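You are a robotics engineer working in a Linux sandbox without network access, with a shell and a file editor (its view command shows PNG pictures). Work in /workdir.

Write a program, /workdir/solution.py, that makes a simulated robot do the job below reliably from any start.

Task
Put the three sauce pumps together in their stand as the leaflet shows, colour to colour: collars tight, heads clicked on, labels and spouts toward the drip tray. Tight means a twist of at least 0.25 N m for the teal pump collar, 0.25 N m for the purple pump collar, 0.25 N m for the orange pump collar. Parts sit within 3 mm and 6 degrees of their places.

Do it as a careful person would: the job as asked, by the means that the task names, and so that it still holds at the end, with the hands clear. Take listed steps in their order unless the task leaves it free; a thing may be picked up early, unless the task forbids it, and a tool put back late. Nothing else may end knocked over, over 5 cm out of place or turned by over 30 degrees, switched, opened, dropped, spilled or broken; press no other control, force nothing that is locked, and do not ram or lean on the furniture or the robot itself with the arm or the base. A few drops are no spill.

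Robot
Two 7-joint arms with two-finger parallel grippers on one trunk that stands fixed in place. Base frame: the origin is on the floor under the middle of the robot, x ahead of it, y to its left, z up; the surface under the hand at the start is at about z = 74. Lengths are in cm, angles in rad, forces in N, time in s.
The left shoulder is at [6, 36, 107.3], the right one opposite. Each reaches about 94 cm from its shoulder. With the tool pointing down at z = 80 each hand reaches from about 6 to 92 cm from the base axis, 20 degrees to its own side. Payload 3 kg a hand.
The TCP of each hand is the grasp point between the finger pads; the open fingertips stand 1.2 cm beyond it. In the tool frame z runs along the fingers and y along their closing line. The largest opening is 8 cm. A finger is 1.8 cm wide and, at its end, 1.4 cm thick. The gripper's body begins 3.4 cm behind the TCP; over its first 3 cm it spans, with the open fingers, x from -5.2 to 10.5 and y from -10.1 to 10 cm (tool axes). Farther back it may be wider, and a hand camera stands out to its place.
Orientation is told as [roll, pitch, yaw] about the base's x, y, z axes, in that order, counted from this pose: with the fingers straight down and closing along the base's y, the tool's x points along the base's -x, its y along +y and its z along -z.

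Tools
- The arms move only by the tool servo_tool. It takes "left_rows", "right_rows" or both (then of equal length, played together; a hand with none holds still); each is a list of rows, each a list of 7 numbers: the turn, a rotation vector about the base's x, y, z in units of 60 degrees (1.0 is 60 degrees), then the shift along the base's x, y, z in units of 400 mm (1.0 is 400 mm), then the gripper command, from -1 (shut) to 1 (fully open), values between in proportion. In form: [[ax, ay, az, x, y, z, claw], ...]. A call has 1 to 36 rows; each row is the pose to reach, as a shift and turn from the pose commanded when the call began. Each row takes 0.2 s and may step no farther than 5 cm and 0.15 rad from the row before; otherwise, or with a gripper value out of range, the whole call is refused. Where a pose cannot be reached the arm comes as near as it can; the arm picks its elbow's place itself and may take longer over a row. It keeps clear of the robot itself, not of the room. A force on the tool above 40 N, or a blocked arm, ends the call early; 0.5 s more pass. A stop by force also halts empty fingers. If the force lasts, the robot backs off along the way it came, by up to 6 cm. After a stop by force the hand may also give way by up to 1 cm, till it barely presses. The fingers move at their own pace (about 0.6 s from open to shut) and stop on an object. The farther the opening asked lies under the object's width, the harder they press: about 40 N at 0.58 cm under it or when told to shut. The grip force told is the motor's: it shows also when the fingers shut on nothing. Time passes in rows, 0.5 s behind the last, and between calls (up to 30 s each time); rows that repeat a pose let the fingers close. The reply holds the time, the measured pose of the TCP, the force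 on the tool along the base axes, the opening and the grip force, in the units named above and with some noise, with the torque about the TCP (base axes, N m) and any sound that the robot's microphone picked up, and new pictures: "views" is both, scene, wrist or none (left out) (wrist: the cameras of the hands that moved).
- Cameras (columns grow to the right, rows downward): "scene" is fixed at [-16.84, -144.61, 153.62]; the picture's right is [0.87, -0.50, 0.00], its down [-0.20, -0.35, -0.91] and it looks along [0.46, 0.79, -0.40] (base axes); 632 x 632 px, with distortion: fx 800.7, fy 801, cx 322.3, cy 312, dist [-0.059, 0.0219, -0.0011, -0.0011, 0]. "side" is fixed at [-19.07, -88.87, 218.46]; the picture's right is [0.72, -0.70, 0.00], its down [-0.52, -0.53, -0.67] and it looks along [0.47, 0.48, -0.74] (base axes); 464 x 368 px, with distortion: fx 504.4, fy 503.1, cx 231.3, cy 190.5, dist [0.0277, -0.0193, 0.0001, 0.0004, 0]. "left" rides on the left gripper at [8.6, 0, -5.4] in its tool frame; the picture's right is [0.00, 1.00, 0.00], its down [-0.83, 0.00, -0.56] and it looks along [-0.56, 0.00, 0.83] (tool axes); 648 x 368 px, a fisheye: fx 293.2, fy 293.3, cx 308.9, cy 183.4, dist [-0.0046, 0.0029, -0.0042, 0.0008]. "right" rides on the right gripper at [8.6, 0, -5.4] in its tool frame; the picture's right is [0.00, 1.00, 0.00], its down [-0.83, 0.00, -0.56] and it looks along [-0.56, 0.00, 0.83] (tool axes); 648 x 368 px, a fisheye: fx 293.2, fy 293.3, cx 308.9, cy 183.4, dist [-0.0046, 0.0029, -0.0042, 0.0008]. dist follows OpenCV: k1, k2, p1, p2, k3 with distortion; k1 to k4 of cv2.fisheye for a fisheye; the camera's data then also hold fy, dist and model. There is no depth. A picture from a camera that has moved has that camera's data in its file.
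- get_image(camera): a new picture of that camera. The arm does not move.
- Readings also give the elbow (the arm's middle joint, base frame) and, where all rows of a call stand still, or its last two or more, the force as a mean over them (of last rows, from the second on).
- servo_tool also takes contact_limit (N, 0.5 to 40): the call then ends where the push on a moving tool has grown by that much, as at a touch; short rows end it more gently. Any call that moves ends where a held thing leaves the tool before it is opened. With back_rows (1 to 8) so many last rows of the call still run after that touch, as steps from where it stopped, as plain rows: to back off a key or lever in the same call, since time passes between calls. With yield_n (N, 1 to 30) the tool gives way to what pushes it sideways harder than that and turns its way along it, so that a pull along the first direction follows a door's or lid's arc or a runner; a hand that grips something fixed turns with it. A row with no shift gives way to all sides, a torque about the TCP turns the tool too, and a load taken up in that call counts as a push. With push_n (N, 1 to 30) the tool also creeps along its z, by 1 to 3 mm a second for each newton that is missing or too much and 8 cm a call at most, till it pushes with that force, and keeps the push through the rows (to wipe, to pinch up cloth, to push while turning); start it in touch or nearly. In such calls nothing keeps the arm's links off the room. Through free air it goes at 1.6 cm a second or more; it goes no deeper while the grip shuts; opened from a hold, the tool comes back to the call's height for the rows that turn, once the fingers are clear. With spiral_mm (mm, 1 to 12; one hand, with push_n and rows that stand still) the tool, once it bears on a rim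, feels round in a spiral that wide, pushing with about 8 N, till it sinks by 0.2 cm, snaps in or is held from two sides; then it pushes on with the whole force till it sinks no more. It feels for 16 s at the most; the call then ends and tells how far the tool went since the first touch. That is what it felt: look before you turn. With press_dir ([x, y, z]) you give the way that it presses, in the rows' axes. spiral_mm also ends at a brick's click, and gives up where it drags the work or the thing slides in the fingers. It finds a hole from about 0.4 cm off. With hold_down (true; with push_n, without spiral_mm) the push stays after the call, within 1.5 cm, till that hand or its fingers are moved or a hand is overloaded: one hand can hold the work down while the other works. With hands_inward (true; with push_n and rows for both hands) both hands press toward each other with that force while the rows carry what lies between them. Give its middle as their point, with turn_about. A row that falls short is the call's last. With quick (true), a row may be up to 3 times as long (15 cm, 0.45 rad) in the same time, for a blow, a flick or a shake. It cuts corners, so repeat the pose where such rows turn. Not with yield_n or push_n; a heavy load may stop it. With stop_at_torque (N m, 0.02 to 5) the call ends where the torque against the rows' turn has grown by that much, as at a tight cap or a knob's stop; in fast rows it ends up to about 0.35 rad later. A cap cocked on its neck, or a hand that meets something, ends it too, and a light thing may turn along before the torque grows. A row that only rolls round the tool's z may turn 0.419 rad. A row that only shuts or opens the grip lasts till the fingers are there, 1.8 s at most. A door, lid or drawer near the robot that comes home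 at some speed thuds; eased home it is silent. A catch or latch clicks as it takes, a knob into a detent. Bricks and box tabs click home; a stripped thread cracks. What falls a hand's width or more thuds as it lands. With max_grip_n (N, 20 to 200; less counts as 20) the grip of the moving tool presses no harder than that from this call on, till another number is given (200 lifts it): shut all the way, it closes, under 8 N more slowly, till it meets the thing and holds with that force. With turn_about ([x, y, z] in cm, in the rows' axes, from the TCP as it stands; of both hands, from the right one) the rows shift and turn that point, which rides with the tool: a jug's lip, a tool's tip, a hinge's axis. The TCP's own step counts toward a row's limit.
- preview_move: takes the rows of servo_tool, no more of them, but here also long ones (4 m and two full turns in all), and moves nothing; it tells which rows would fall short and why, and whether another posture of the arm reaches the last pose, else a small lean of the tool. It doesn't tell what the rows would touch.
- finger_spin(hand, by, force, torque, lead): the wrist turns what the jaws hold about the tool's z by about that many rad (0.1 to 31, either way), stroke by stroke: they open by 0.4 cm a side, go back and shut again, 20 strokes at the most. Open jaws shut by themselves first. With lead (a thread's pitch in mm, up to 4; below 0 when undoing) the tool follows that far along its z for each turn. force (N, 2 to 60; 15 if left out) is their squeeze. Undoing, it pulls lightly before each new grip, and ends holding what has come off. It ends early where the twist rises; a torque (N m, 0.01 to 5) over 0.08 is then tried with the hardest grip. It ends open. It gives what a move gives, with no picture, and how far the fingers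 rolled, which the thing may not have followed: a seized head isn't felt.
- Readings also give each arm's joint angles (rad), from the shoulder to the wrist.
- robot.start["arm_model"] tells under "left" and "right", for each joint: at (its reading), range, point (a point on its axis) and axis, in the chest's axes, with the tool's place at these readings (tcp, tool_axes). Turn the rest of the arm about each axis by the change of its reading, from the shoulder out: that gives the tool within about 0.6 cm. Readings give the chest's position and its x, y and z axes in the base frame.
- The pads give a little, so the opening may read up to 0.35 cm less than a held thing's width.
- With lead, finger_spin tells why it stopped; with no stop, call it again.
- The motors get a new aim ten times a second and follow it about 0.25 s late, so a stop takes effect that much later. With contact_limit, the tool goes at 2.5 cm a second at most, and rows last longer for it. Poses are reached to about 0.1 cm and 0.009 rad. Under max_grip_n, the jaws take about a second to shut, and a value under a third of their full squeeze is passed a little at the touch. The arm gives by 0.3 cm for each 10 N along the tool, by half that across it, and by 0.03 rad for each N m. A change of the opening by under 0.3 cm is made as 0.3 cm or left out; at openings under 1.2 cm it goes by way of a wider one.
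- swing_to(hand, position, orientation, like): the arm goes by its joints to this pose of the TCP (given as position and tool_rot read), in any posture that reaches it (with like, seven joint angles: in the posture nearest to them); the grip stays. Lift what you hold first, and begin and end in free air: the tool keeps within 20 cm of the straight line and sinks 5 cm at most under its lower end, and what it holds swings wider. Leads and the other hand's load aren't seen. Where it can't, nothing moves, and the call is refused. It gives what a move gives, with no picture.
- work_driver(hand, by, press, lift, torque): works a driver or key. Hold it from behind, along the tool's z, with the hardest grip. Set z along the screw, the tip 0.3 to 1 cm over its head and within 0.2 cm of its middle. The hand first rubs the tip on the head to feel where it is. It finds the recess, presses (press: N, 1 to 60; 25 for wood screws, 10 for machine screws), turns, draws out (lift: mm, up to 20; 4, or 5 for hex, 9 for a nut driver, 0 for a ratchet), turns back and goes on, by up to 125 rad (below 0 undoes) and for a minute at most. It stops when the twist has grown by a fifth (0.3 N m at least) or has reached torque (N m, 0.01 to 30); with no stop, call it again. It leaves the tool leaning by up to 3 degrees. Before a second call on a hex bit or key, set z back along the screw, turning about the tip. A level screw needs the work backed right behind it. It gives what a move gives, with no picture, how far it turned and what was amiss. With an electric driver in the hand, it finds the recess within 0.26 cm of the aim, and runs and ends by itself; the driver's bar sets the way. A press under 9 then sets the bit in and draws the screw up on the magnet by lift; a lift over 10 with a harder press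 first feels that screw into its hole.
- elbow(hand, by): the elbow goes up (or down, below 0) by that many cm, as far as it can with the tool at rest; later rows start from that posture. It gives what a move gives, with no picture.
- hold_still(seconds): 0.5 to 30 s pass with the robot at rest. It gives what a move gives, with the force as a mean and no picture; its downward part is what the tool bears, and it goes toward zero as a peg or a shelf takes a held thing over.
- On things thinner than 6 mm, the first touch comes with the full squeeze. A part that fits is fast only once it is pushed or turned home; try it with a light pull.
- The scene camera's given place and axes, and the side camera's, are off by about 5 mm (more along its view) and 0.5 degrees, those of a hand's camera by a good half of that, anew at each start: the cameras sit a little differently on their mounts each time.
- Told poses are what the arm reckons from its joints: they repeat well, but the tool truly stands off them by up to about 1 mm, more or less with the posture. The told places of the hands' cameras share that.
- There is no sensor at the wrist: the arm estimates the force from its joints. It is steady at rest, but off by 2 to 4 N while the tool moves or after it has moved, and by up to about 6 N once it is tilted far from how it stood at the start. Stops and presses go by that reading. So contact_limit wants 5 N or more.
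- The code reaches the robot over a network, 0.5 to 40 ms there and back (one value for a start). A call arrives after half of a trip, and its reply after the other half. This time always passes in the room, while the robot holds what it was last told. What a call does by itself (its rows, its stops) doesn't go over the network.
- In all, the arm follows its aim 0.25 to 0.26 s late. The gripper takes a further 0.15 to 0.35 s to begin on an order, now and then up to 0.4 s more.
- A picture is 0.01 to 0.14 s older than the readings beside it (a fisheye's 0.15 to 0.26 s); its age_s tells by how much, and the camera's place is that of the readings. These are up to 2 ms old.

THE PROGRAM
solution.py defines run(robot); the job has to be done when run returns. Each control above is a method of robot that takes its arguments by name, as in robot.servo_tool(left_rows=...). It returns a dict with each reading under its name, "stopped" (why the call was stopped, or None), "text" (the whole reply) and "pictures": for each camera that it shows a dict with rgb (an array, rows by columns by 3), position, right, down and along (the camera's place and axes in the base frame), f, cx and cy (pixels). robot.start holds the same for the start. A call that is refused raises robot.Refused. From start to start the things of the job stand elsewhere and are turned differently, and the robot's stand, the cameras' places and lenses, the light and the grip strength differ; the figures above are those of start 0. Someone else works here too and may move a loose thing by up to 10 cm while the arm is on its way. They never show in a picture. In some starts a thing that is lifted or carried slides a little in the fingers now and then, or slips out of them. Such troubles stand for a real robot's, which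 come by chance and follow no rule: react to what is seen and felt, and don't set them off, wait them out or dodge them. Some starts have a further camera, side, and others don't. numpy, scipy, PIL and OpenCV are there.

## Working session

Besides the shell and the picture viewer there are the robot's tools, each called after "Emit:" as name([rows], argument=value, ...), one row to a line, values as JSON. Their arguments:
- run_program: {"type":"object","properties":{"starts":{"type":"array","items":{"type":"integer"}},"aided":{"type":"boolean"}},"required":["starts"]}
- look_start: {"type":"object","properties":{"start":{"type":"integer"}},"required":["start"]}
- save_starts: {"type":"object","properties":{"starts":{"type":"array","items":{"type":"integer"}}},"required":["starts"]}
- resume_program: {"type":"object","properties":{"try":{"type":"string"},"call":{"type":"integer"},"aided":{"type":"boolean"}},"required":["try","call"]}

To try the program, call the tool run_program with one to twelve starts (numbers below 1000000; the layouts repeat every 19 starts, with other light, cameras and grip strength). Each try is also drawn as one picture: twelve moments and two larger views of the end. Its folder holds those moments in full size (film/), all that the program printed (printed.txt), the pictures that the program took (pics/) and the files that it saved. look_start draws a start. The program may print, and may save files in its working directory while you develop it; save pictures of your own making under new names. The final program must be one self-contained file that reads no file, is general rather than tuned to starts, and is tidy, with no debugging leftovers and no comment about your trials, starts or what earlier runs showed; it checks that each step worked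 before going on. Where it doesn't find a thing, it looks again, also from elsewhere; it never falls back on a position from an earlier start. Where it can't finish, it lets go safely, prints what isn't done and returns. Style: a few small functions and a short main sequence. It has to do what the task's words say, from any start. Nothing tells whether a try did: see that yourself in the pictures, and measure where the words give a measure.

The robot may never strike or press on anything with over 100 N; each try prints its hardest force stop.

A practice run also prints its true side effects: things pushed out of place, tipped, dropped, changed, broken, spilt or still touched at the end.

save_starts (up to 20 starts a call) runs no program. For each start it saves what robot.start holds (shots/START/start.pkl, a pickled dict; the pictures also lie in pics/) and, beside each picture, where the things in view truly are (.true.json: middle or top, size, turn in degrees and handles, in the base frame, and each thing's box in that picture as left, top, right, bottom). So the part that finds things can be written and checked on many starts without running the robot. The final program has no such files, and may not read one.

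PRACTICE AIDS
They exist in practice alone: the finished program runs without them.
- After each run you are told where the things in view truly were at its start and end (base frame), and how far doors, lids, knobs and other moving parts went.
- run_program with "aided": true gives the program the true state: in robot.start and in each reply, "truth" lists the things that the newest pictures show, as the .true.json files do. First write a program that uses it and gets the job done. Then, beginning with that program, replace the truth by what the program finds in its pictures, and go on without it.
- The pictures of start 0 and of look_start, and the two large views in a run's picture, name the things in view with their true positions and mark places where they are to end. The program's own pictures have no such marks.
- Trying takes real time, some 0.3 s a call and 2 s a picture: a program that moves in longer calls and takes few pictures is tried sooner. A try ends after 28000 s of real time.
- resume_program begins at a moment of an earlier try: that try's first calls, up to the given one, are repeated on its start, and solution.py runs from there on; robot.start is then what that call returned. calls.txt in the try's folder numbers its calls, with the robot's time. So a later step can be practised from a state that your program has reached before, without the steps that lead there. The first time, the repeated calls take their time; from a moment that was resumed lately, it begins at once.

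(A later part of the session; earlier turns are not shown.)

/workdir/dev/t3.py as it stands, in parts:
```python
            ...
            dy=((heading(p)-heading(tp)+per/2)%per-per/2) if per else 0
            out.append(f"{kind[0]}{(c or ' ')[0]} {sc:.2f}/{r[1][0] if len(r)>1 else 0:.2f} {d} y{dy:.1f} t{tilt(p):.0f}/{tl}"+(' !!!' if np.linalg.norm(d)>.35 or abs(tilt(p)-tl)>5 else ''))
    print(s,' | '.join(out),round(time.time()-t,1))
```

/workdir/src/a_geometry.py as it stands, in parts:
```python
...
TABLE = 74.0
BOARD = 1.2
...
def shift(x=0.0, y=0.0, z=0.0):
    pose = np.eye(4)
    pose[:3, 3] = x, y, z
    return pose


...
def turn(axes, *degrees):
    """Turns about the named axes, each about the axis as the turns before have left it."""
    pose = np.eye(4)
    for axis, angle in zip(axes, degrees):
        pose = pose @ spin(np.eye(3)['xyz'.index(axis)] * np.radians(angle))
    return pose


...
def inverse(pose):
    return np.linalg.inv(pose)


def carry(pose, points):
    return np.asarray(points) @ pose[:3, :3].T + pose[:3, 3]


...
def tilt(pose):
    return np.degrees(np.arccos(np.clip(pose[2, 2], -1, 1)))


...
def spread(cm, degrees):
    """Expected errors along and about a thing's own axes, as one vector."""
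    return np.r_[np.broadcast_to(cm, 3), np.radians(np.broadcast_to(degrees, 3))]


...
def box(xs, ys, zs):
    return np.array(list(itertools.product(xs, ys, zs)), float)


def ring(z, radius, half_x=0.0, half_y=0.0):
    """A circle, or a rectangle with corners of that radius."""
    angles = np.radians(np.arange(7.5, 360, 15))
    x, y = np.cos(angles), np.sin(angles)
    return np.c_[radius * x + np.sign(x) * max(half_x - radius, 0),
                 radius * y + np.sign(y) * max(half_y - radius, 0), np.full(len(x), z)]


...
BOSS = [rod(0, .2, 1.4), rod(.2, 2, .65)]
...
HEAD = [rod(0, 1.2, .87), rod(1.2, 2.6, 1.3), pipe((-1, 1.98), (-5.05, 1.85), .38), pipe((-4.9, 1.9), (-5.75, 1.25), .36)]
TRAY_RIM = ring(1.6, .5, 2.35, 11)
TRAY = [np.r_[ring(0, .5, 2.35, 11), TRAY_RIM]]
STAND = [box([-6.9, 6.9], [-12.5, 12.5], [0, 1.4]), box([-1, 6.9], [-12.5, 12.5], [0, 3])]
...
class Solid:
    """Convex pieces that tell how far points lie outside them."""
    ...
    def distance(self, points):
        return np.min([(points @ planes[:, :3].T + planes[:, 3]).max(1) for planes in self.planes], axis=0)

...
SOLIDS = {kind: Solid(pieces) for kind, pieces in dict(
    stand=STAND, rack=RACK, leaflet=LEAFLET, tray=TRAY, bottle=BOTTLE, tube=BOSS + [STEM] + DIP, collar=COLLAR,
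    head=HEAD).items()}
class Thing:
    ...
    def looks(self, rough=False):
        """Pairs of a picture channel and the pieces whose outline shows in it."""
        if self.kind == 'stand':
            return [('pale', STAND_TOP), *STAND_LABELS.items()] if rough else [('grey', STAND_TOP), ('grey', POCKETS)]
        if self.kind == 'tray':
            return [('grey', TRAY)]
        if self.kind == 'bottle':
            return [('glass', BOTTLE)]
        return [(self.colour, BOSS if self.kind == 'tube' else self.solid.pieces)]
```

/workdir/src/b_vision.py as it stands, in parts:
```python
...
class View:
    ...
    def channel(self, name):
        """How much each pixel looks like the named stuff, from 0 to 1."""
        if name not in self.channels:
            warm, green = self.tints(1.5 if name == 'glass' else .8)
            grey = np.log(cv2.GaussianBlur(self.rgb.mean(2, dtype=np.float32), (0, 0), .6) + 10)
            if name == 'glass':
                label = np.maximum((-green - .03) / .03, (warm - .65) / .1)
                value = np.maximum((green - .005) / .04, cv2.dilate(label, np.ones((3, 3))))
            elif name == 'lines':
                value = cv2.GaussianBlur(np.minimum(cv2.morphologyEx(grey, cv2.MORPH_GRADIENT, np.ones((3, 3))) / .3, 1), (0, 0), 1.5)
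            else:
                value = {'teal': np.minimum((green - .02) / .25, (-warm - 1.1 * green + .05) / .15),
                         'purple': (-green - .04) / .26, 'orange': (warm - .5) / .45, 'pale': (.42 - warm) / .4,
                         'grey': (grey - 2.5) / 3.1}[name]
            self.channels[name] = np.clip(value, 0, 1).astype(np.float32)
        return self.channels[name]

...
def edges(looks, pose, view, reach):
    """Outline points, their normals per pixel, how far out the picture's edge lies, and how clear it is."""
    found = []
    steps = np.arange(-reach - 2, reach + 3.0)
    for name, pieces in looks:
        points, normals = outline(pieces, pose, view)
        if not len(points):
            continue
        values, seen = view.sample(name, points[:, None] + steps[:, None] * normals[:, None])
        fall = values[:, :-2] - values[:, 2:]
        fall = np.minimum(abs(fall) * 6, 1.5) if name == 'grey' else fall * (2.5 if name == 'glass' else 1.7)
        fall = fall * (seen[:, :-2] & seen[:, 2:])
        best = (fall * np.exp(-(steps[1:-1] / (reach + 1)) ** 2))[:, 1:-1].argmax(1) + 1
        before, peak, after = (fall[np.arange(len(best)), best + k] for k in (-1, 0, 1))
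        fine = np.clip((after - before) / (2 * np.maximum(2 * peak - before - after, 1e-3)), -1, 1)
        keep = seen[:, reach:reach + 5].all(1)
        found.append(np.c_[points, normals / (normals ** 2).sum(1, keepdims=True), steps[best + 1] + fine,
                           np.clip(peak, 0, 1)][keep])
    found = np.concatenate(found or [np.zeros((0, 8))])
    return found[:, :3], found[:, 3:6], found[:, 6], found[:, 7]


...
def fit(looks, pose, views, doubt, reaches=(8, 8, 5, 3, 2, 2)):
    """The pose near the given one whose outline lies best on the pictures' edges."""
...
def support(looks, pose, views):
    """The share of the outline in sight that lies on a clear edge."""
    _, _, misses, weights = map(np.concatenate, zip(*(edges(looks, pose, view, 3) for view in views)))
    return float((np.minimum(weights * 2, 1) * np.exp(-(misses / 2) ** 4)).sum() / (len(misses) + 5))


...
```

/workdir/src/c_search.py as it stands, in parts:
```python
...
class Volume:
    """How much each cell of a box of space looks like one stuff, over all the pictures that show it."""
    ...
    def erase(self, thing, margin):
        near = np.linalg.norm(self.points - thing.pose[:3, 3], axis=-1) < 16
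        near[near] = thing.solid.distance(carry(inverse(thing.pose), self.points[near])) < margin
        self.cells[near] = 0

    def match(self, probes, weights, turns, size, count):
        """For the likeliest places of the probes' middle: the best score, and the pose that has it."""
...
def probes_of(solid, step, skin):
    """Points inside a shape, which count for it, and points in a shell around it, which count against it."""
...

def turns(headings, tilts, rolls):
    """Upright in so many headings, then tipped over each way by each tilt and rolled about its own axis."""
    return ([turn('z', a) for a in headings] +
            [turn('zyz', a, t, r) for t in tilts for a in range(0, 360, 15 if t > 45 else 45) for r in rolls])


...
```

View /workdir/tmp/a.png

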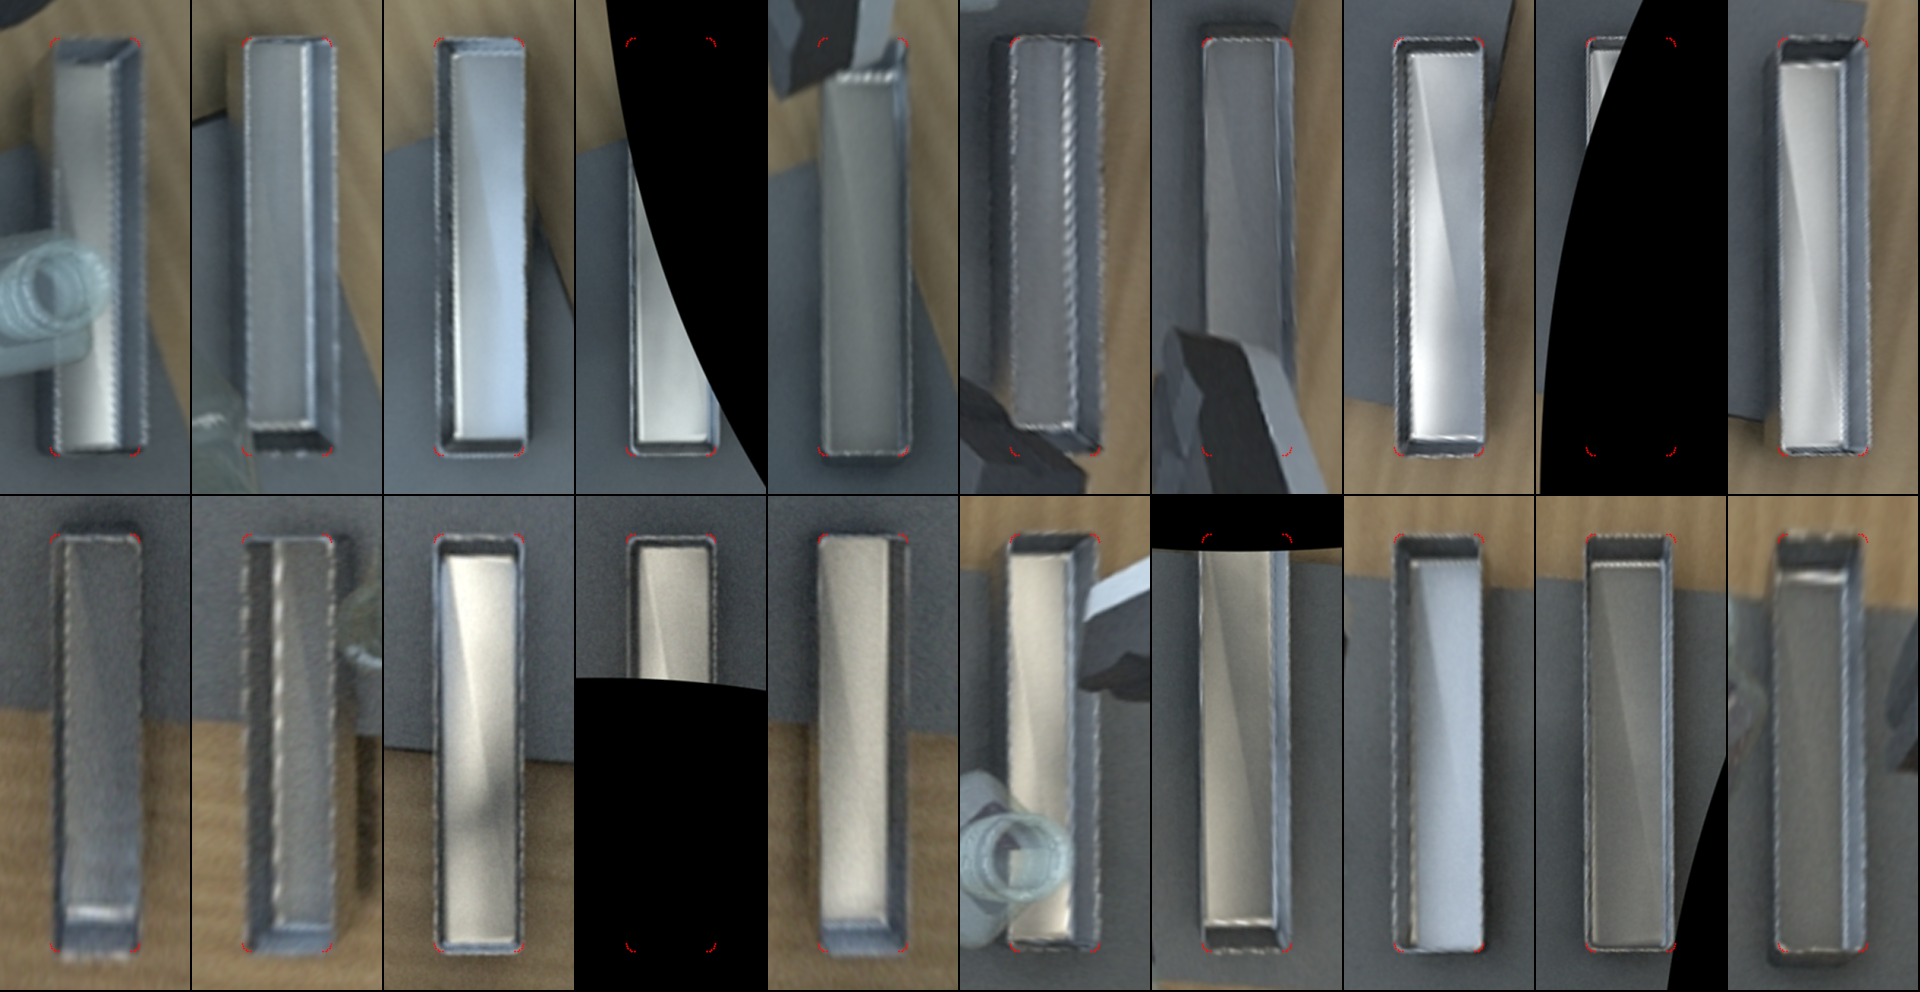

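```bash
cd /workdir && python - <<'E'
s=open('src/a_geometry.py').read()
s=s.replace("return [('grey', TRAY)]","return [('rim', [TRAY_RIM])]")
s=s.replace("TRAY_RIM = ring(1.6, .5, 2.35, 11)\nTRAY = [np.r_[ring(0, .5, 2.35, 11), TRAY_RIM]]","TRAY = [np.r_[ring(0, .5, 2.35, 11), ring(1.6, .5, 2.35, 11)]]\nTRAY_RIM = ring(1.57, .45, 2.29, 10.94)")
open('src/a_geometry.py','w').write(s)
s=open('src/b_vision.py').read()
s=s.replace("""            elif name == 'lines':
                value = cv2.GaussianBlur(np.minimum(cv2.morphologyEx(grey, cv2.MORPH_GRADIENT, np.ones((3, 3))) / .3, 1), (0, 0), 1.5)
""","""            elif name == 'rim':
                ridges = cv2.morphologyEx(grey, cv2.MORPH_TOPHAT, cv2.getStructuringElement(cv2.MORPH_ELLIPSE, (7, 7)))
                value = np.tanh(cv2.GaussianBlur(ridges, (0, 0), 1) / .12)
""")
s=s.replace("""        fall = np.minimum(abs(fall) * 6, 1.5) if name == 'grey' else fall * (2.5 if name == 'glass' else 1.7)
""","""        fall = {'rim': values[:, 1:-1] - values.min(1, keepdims=True), 'grey': np.minimum(abs(fall) * 6, 1.5),
                'glass': fall * 2.5}.get(name, fall * 1.7)
""")
open('src/b_vision.py','w').write(s)
s=open('src/c_search.py').read()
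a=s.index('def turns(')
s=s[:a]+'''def tipped(tilts, rolls):
    """Turns that tip a thing over each way by each tilt, rolled about its own axis."""
    return [turn('zyz', a, t, r) for t in tilts for a in range(0, 360, 12 if t > 45 else 40) for r in rolls]


RIM_PROBES = np.r_[box([-2.3, 2.3], np.arange(-10, 10.1, 1), [1.55]), box(np.arange(-2, 2.1, .5), [-11, 11], [1.55])]
SEARCH = {  # cell size, probes with their weights, upright headings, other turns, blur and number of the places tried
    'tray': (.3, (RIM_PROBES, np.full(len(RIM_PROBES), 1 / len(RIM_PROBES))), range(0, 180, 2),
             [turn('zxy', a, *t) for a in range(0, 180, 2) for t in ((-6, 0), (6, 0), (0, -14), (0, 14))], 3, 9000),
    'bottle': (.7, probes_of(SOLIDS['bottle'], .7, .7), range(0, 90, 10), tipped((5, 30, 65, 90), (0, 45)), 2, 1500),
    'collar': (.4, probes_of(SOLIDS['collar'], .35, .5), [0], tipped((5, 30, 60, 90), [0]), .8, 500),
    'head': (.35, probes_of(SOLIDS['head'], .25, .5), range(0, 360, 6), tipped((90,), (90, 270)) + tipped((10, 170), (0, 180)), 1, 900),
    'tube': (.35, probes_of(Solid(BOSS), .2, .4), [0], tipped((5, 45, 90), [0]), .5, 600)}


def distinct(poses, solid, count):
    """The first few poses that differ from one another in the space they fill."""
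    chosen, marks = [], solid.corners[::5]
    for pose in poses:
        if all(solid.distance(carry(inverse(other) @ pose, marks)).max() > .7 for other in chosen):
            chosen.append(pose)
            if len(chosen) == count:
                break
    return chosen


def search(thing, views, low, high, others):
    """The pose in that box of space that the pictures support best, and that support."""
    step, (probes, weights), headings, other_turns, size, places = SEARCH[thing.kind]
    looks = thing.looks()
    volume = Volume(views, looks[0][0], low, high, step)
    for other in others:
        volume.erase(other, .6)
    found = []
    for pose in distinct(volume.match(probes, weights, [turn('z', a) for a in headings], size, places), thing.solid, 4):
        for floor in (TABLE + 11.2,) if thing.kind == 'tube' else (TABLE, TABLE + BOARD):
            fitted = fit(looks, shift(0, 0, floor - pose[2, 3]) @ pose, views, spread([1, 1, .01], [.1, .1, 20]))
            found.append((support(looks, fitted, views) + .05, fitted))
    for pose in distinct(volume.match(probes, weights, other_turns, size, places), thing.solid, 8):
        fitted = fit(looks, pose, views, spread(1, 20), (12, 8, 8, 5, 3, 2, 2))
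        found.append((support(looks, fitted, views), fitted))
    return sorted(found, key=lambda pair: -pair[0])

'''
open('src/c_search.py','w').write(s)
s=open('dev/t3.py').read()
s=s.replace("{r[1][0] if len(r)>1 else 0:.2f}","{next((a for a,b in r if th.solid.distance(carry(inverse(p)@b,th.solid.corners)).max()>.6),0):.2f}")
s=s.replace("            out.append(f","            if np.linalg.norm(d)>.3 or abs(tilt(p)-tl)>4 or abs(dy)>3 or sc<.5 or len(sys.argv)>3: out.append(f")
open('dev/t3.py','w').write(s)
E
python dev/t3.py tray "range(19)" v;  python dev/t3.py bottle,collar,head
```

```text
0 t  0.35/0.25 [-15.86   7.65   0.08] y-26.0 t25/0 !!! 1.3
1 t  0.40/0.40 [-12.77   4.31  -0.43] y-85.7 t15/0 !!! 1.4
2 t  0.55/0.52 [-0.72  1.44 -0.18] y0.3 t11/9 !!! 1.6
3 t  0.50/0.50 [-18.69   8.78  -1.02] y-1.4 t10/0 !!! 1.5
4 t  0.33/0.33 [31.99 -6.24  1.14] y-11.8 t20/15 !!! 1.7
5 t  0.41/0.40 [-16.91  -1.04   0.7 ] y-0.3 t14/0 !!! 1.6
6 t  0.66/0.60 [-0.19 -1.17  0.  ] y-0.2 t0/0 !!! 1.4
7 t  0.35/0.35 [-12.08   2.73  -0.52] y-69.5 t9/6 !!! 1.2
8 t  0.44/0.44 [ 28.96 -12.84  -1.44] y16.2 t12/0 !!! 1.4
9 t  0.46/0.45 [-14.93   9.43  -0.75] y26.5 t10/0 !!! 1.3
10 t  0.52/0.50 [ 0.57 -5.28  0.  ] y-0.1 t0/0 !!! 1.5
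11 t  0.45/0.43 [-3.81  2.94 -2.06] y-0.2 t24/0 !!! 1.5
12 t  0.46/0.42 [-12.85   3.53  -2.04] y-87.8 t19/0 !!! 1.4
13 t  0.46/0.43 [-12.66  -5.3   -2.06] y25.2 t13/0 !!! 1.2
14 t  0.25/0.25 [ 30.83 -10.77  -0.26] y53.2 t12/0 !!! 1.2
15 t  0.27/0.26 [17.77 -1.06  0.  ] y12.9 t0/0 !!! 1.4
16 t  0.36/0.31 [25.29  5.02 -1.2 ] y-71.9 t0/0 !!! 1.4
17 t  0.49/0.49 [-20.03  -4.28  -2.44] y3.3 t6/0 !!! 1.5
18 t  0.65/0.52 [ 0.11 -0.06  0.02] y-0.0 t1/0 1.6
0  4.8
1  4.9
2 co 0.88/0.73 [-0.18  0.18  0.24] y0.0 t27/28 4.9
3 bo 0.50/0.34 [ 0.86 -1.68 -0.06] y-2.3 t88/90 !!! 5.1
4  5.1
5  4.9
6 bt 0.65/0.42 [-0.01 -0.14  0.  ] y-5.9 t0/0 | bo 0.42/0.34 [ 0.4   0.76 -0.6 ] y3.5 t24/90 !!! | ht 0.83/0.71 [-0.07 -0.01  0.16] y-89.7 t95/92 4.7
7 bp 0.35/0.33 [ 0.78  1.79 -0.26] y-12.7 t37/90 !!! | bt 0.37/0.37 [-0.51 -1.71  0.38] y-14.0 t59/62 !!! 4.9
8 bp 0.68/0.39 [-0.07 -0.    0.  ] y3.0 t0/0 4.8
9  4.7
10  4.6
11 bp 0.70/0.39 [-0.11  0.01  0.28] y1.4 t1/0 | co 0.78/0.67 [-0.06 -0.01  0.17] y0.0 t11/0 !!! | ht 0.86/0.71 [-0.05  0.06  0.06] y0.1 t5/0 !!! 4.9
12 bp 0.63/0.44 [-0.13 -0.07 -0.  ] y-3.8 t0/0 5.1
13 bo 0.64/0.63 [0.05 0.11 0.  ] y3.4 t0/0 4.8
14  4.7
15  4.6
16 ct 0.90/0.66 [ 0.02 -0.04  0.16] y0.0 t6/0 !!! 4.6
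17  4.3
18  4.6
```

```bash
cd /workdir; ls -la . src dev data | head -100; wc -l src/*.py dev/*.py
```

```text
.:
total 52
drwxr-xr-x 10 agent agent 4096 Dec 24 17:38 .
drwxr-xr-x 22 root  root  4096 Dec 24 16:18 ..
drwxr-xr-x  2 agent agent 4096 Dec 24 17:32 data
drwxr-xr-x  2 agent agent 4096 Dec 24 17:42 dev
drwxr-xr-x  2 agent agent 4096 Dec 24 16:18 pics
drwxr-xr-x 30 agent agent 4096 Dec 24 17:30 runs
drwxr-xr-x 21 agent agent 4096 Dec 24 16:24 shots
-rw-r--r--  1 agent agent 4893 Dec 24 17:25 solution.py
drwxr-xr-x  2 agent agent 4096 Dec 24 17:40 src
drwxr-xr-x  3 agent agent 4096 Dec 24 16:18 start0
drwxr-xr-x  2 agent agent 4096 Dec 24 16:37 tmp
-rw-r--r--  1 agent agent 1845 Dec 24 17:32 tools.py

data:
total 226716
drwxr-xr-x  2 agent agent     4096 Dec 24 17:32 .
drwxr-xr-x 10 agent agent     4096 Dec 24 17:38 ..
-rw-r--r--  1 agent agent 12216849 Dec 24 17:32 survey0.pkl
-rw-r--r--  1 agent agent 12216565 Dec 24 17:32 survey1.pkl
-rw-r--r--  1 agent agent 12216553 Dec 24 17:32 survey10.pkl
-rw-r--r--  1 agent agent 12216572 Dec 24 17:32 survey11.pkl
-rw-r--r--  1 agent agent 12216856 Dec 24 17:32 survey12.pkl
-rw-r--r--  1 agent agent 12216856 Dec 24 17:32 survey13.pkl
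-rw-r--r--  1 agent agent 12216824 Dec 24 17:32 survey14.pkl
-rw-r--r--  1 agent agent 12216562 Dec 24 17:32 survey15.pkl
-rw-r--r--  1 agent agent 12216563 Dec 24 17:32 survey16.pkl
-rw-r--r--  1 agent agent 12216234 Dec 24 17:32 survey17.pkl
-rw-r--r--  1 agent agent 12216565 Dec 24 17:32 survey18.pkl
-rw-r--r--  1 agent agent 12216560 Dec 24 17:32 survey2.pkl
-rw-r--r--  1 agent agent 12216847 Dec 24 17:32 survey3.pkl
-rw-r--r--  1 agent agent 12216858 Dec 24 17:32 survey4.pkl
-rw-r--r--  1 agent agent 12216858 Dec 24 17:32 survey5.pkl
-rw-r--r--  1 agent agent 12216856 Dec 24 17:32 survey6.pkl
-rw-r--r--  1 agent agent 12216856 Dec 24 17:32 survey7.pkl
-rw-r--r--  1 agent agent 12216562 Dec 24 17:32 survey8.pkl
-rw-r--r--  1 agent agent 12216560 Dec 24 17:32 survey9.pkl

dev:
total 92
drwxr-xr-x  2 agent agent 4096 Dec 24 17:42 .
drwxr-xr-x 10 agent agent 4096 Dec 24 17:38 ..
-rw-r--r--  1 agent agent 1795 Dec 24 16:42 ba.py
-rw-r--r--  1 agent agent 3586 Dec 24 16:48 base.py
-rw-r--r--  1 agent agent  989 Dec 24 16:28 ex1.py
-rw-r--r--  1 agent agent 2118 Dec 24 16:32 ex2.py
-rw-r--r--  1 agent agent 1396 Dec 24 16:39 ex3.py
-rw-r--r--  1 agent agent 1744 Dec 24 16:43 ex4.py
-rw-r--r--  1 agent agent 2250 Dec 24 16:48 ex5.py
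-rw-r--r--  1 agent agent 1357 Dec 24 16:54 ex6.py
-rw-r--r--  1 agent agent 1976 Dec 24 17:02 ex7.py
-rw-r--r--  1 agent agent 1307 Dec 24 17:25 ex8.py
-rw-r--r--  1 agent agent 1639 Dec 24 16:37 geo.py
-rw-r--r--  1 agent agent  602 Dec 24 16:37 m1.py
-rw-r--r--  1 agent agent  670 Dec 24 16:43 m2.py
-rw-r--r--  1 agent agent  898 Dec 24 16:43 m3.py
-rw-r--r--  1 agent agent  886 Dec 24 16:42 meas.py
-rw-r--r--  1 agent agent 1587 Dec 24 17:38 off.py
-rw-r--r--  1 agent agent 1544 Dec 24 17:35 st1.py
-rw-r--r--  1 agent agent  575 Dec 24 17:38 t1.py
-rw-r--r--  1 agent agent 1561 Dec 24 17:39 t2.py
-rw-r--r--  1 agent agent 1525 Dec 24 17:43 t3.py
-rw-r--r--  1 agent agent  579 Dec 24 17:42 t4.py

src:
total 36
drwxr-xr-x  2 agent agent 4096 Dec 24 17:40 .
drwxr-xr-x 10 agent agent 4096 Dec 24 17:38 ..
-rw-r--r--  1 agent agent 6790 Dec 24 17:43 a_geometry.py
-rw-r--r--  1 agent agent 9247 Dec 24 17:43 b_vision.py
-rw-r--r--  1 agent agent 5155 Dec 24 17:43 c_search.py
  184 src/a_geometry.py
  171 src/b_vision.py
   89 src/c_search.py
   32 dev/ba.py
   69 dev/base.py
   24 dev/ex1.py
   41 dev/ex2.py
   26 dev/ex3.py
   29 dev/ex4.py
   32 dev/ex5.py
   23 dev/ex6.py
   32 dev/ex7.py
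   22 dev/ex8.py
   31 dev/geo.py
   13 dev/m1.py
   11 dev/m2.py
   14 dev/m3.py
   16 dev/meas.py
   29 dev/off.py
   31 dev/st1.py
   10 dev/t1.py
   28 dev/t2.py
   22 dev/t3.py
   13 dev/t4.py
  992 total
```

```bash
cd /workdir; cat src/a_geometry.py
```

```text
"""Assemble three sauce pumps in their stand: tray, bottles, tubes, collars, heads.

Every thing is a set of convex pieces.  Its pose is found by fitting their outline to the pictures of the
hand cameras, and the same pieces keep the hands clear of it.  Lengths are in cm, poses are 4 x 4 matrices.
"""
import itertools

import cv2
import numpy as np
from scipy import ndimage
from scipy.spatial import ConvexHull
from scipy.spatial.transform import Rotation

TABLE = 74.0
BOARD = 1.2
POCKET_Y = {'orange': -8.5, 'purple': 0.0, 'teal': 8.5}
COLOURS = tuple(POCKET_Y)


# ---------------------------------------------------------------- poses

def shift(x=0.0, y=0.0, z=0.0):
    pose = np.eye(4)
    pose[:3, 3] = x, y, z
    return pose


def spin(vector):
    pose = np.eye(4)
    pose[:3, :3] = cv2.Rodrigues(np.asarray(vector, float))[0]
    return pose


def turn(axes, *degrees):
    """Turns about the named axes, each about the axis as the turns before have left it."""
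    pose = np.eye(4)
    for axis, angle in zip(axes, degrees):
        pose = pose @ spin(np.eye(3)['xyz'.index(axis)] * np.radians(angle))
    return pose


def tool(yaw=0.0, pitch=0.0):
    """A hand with its fingers down; pitch points them away from the camera's side."""
    return turn('zy', yaw, 180 - pitch)


def inverse(pose):
    return np.linalg.inv(pose)


def carry(pose, points):
    return np.asarray(points) @ pose[:3, :3].T + pose[:3, 3]


def rotvec(matrix):
    return Rotation.from_matrix(matrix[:3, :3]).as_rotvec()


def nudged(pose, step):
    """The pose shifted by step[:3] and turned about its origin by step[3:], in its own axes."""
    return pose @ shift(*step[:3]) @ spin(step[3:6])


def offset(start, end):
    """The step that nudges start to end."""
    between = inverse(start) @ end
    return np.r_[between[:3, 3], rotvec(between)]


def tilt(pose):
    return np.degrees(np.arccos(np.clip(pose[2, 2], -1, 1)))


def heading(pose):
    return np.degrees(np.arctan2(pose[1, 0] - pose[0, 1], pose[0, 0] + pose[1, 1]))


def levelled(pose):
    return shift(*pose[:3, 3]) @ turn('z', heading(pose))


def unit(vectors):
    return vectors / (np.linalg.norm(vectors, axis=-1, keepdims=True) + 1e-12)


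def spread(cm, degrees):
    """Expected errors along and about a thing's own axes, as one vector."""
    return np.r_[np.broadcast_to(cm, 3), np.radians(np.broadcast_to(degrees, 3))]


# ---------------------------------------------------------------- shapes
# A thing's origin is the middle of its foot; its label or spout faces -x.

def box(xs, ys, zs):
    return np.array(list(itertools.product(xs, ys, zs)), float)


def ring(z, radius, half_x=0.0, half_y=0.0):
    """A circle, or a rectangle with corners of that radius."""
    angles = np.radians(np.arange(7.5, 360, 15))
    x, y = np.cos(angles), np.sin(angles)
    return np.c_[radius * x + np.sign(x) * max(half_x - radius, 0),
                 radius * y + np.sign(y) * max(half_y - radius, 0), np.full(len(x), z)]


def rod(low, high, radius):
    return np.r_[ring(low, radius), ring(high, radius)]


def pipe(start, end, radius):
    """A rod between two points of the x-z plane."""
    dx, dz = np.subtract(end, start)
    place = shift(start[0], 0, start[1]) @ turn('y', np.degrees(np.arctan2(dx, dz)))
    return carry(place, rod(0, np.hypot(dx, dz), radius))


BOTTLE = [np.r_[ring(0, .7, 2.6, 2.6), ring(8.2, .7, 2.6, 2.6), ring(9.2, .7, 1.8, 1.8)], rod(9.2, 10.8, 1.42)]
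LABEL = box([-2.63, -2.6], [-1.9, 1.9], [3.25, 7.95])
BOSS = [rod(0, .2, 1.4), rod(.2, 2, .65)]
STEM = rod(2, 4, .39)
DIP = [rod(-2.7, 0, .85), rod(-8.8, -2.7, .3)]
COLLAR = [rod(0, 2, 1.97)]
HEAD = [rod(0, 1.2, .87), rod(1.2, 2.6, 1.3), pipe((-1, 1.98), (-5.05, 1.85), .38), pipe((-4.9, 1.9), (-5.75, 1.25), .36)]
TRAY = [np.r_[ring(0, .5, 2.35, 11), ring(1.6, .5, 2.35, 11)]]
TRAY_RIM = ring(1.57, .45, 2.29, 10.94)
STAND = [box([-6.9, 6.9], [-12.5, 12.5], [0, 1.4]), box([-1, 6.9], [-12.5, 12.5], [0, 3])]
STAND_TOP = [box([-6.9, -1], [-12.5, 12.5], [1.43]), box([-1], [-12.5, 12.5], [1.43, 3]), box([-1, 6.9], [-12.5, 12.5], [3])]
POCKETS = [box([.35, 5.8], [y - 2.7, y + 2.7], [3]) for y in POCKET_Y.values()]
STAND_LABELS = {c: [box([-1.02, .27], [y - 2.73, y + 2.73], [2.2, 3.02])] for c, y in POCKET_Y.items()}
RACK = [box([-1.7, 1.7], [-12.2, 12.2], [-1, 0]), box([-1.7, 1.7], [-12.2, -11], [-10, 0]),
        box([-1.7, 1.7], [11, 12.2], [-10, 0])]
LEAFLET = [np.r_[box([16.5, 40], [-26, 26], [0]), box([32, 40], [-26, 26], [27])]]
FINGER = [box([-.9, .9], [0, 1.4], [-.6, 1.2]), np.r_[box([-.9, .9], [0, 1.4], [-.6]), box([-1.05, 1.05], [.3, 2.6], [-2.2, -3.4])]]
PALM = [np.r_[box([-2.2, 2.2], [-10.1, 10.1], [-3.4]), box([-3.1, 3.1], [-10.1, 10.1], [-6.5, -10.3])],
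        box([-5.3, -2.5], [-1.6, 1.6], [-3.9, -8.5])]
WRIST = [box([7.3, 11.2], [-1.4, 1.4], [-4.5, -8.4]), box([2.5, 8], [-1.4, 1.4], [-6, -10]), rod(-24, -10.3, 5.5)]


def fingers(width):
    return [(piece + [0, width / 2, 0]) * [1, side, 1] for piece in FINGER for side in (1, -1)]


class Solid:
    """Convex pieces that tell how far points lie outside them."""

    def __init__(self, pieces):
        self.pieces = pieces
        self.planes = [np.unique(ConvexHull(piece).equations.round(4), axis=0) for piece in pieces]
        self.corners = np.concatenate(pieces)
        self.low, self.high = self.corners.min(0), self.corners.max(0)

    def distance(self, points):
        return np.min([(points @ planes[:, :3].T + planes[:, 3]).max(1) for planes in self.planes], axis=0)

    def lattice(self, step, margin=0.0):
        axes = [np.linspace(a - margin, b + margin, int((b - a + 2 * margin) / step) + 2) for a, b in zip(self.low, self.high)]
        return box(*axes)


SOLIDS = {kind: Solid(pieces) for kind, pieces in dict(
    stand=STAND, rack=RACK, leaflet=LEAFLET, tray=TRAY, bottle=BOTTLE, tube=BOSS + [STEM] + DIP, collar=COLLAR,
    head=HEAD).items()}


class Thing:
    def __init__(self, kind, colour=None, pose=None):
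        self.kind, self.colour, self.pose = kind, colour, pose
        self.solid = SOLIDS[kind]
        self.views = []                 # the pictures that show it where it is now
        self.done = False

    def __str__(self):
        return f'{self.colour} {self.kind}' if self.colour else self.kind

    def looks(self, rough=False):
        """Pairs of a picture channel and the pieces whose outline shows in it."""
        if self.kind == 'stand':
            return [('pale', STAND_TOP), *STAND_LABELS.items()] if rough else [('grey', STAND_TOP), ('grey', POCKETS)]
        if self.kind == 'tray':
            return [('rim', [TRAY_RIM])]
        if self.kind == 'bottle':
            return [('glass', BOTTLE)]
        return [(self.colour, BOSS if self.kind == 'tube' else self.solid.pieces)]
```

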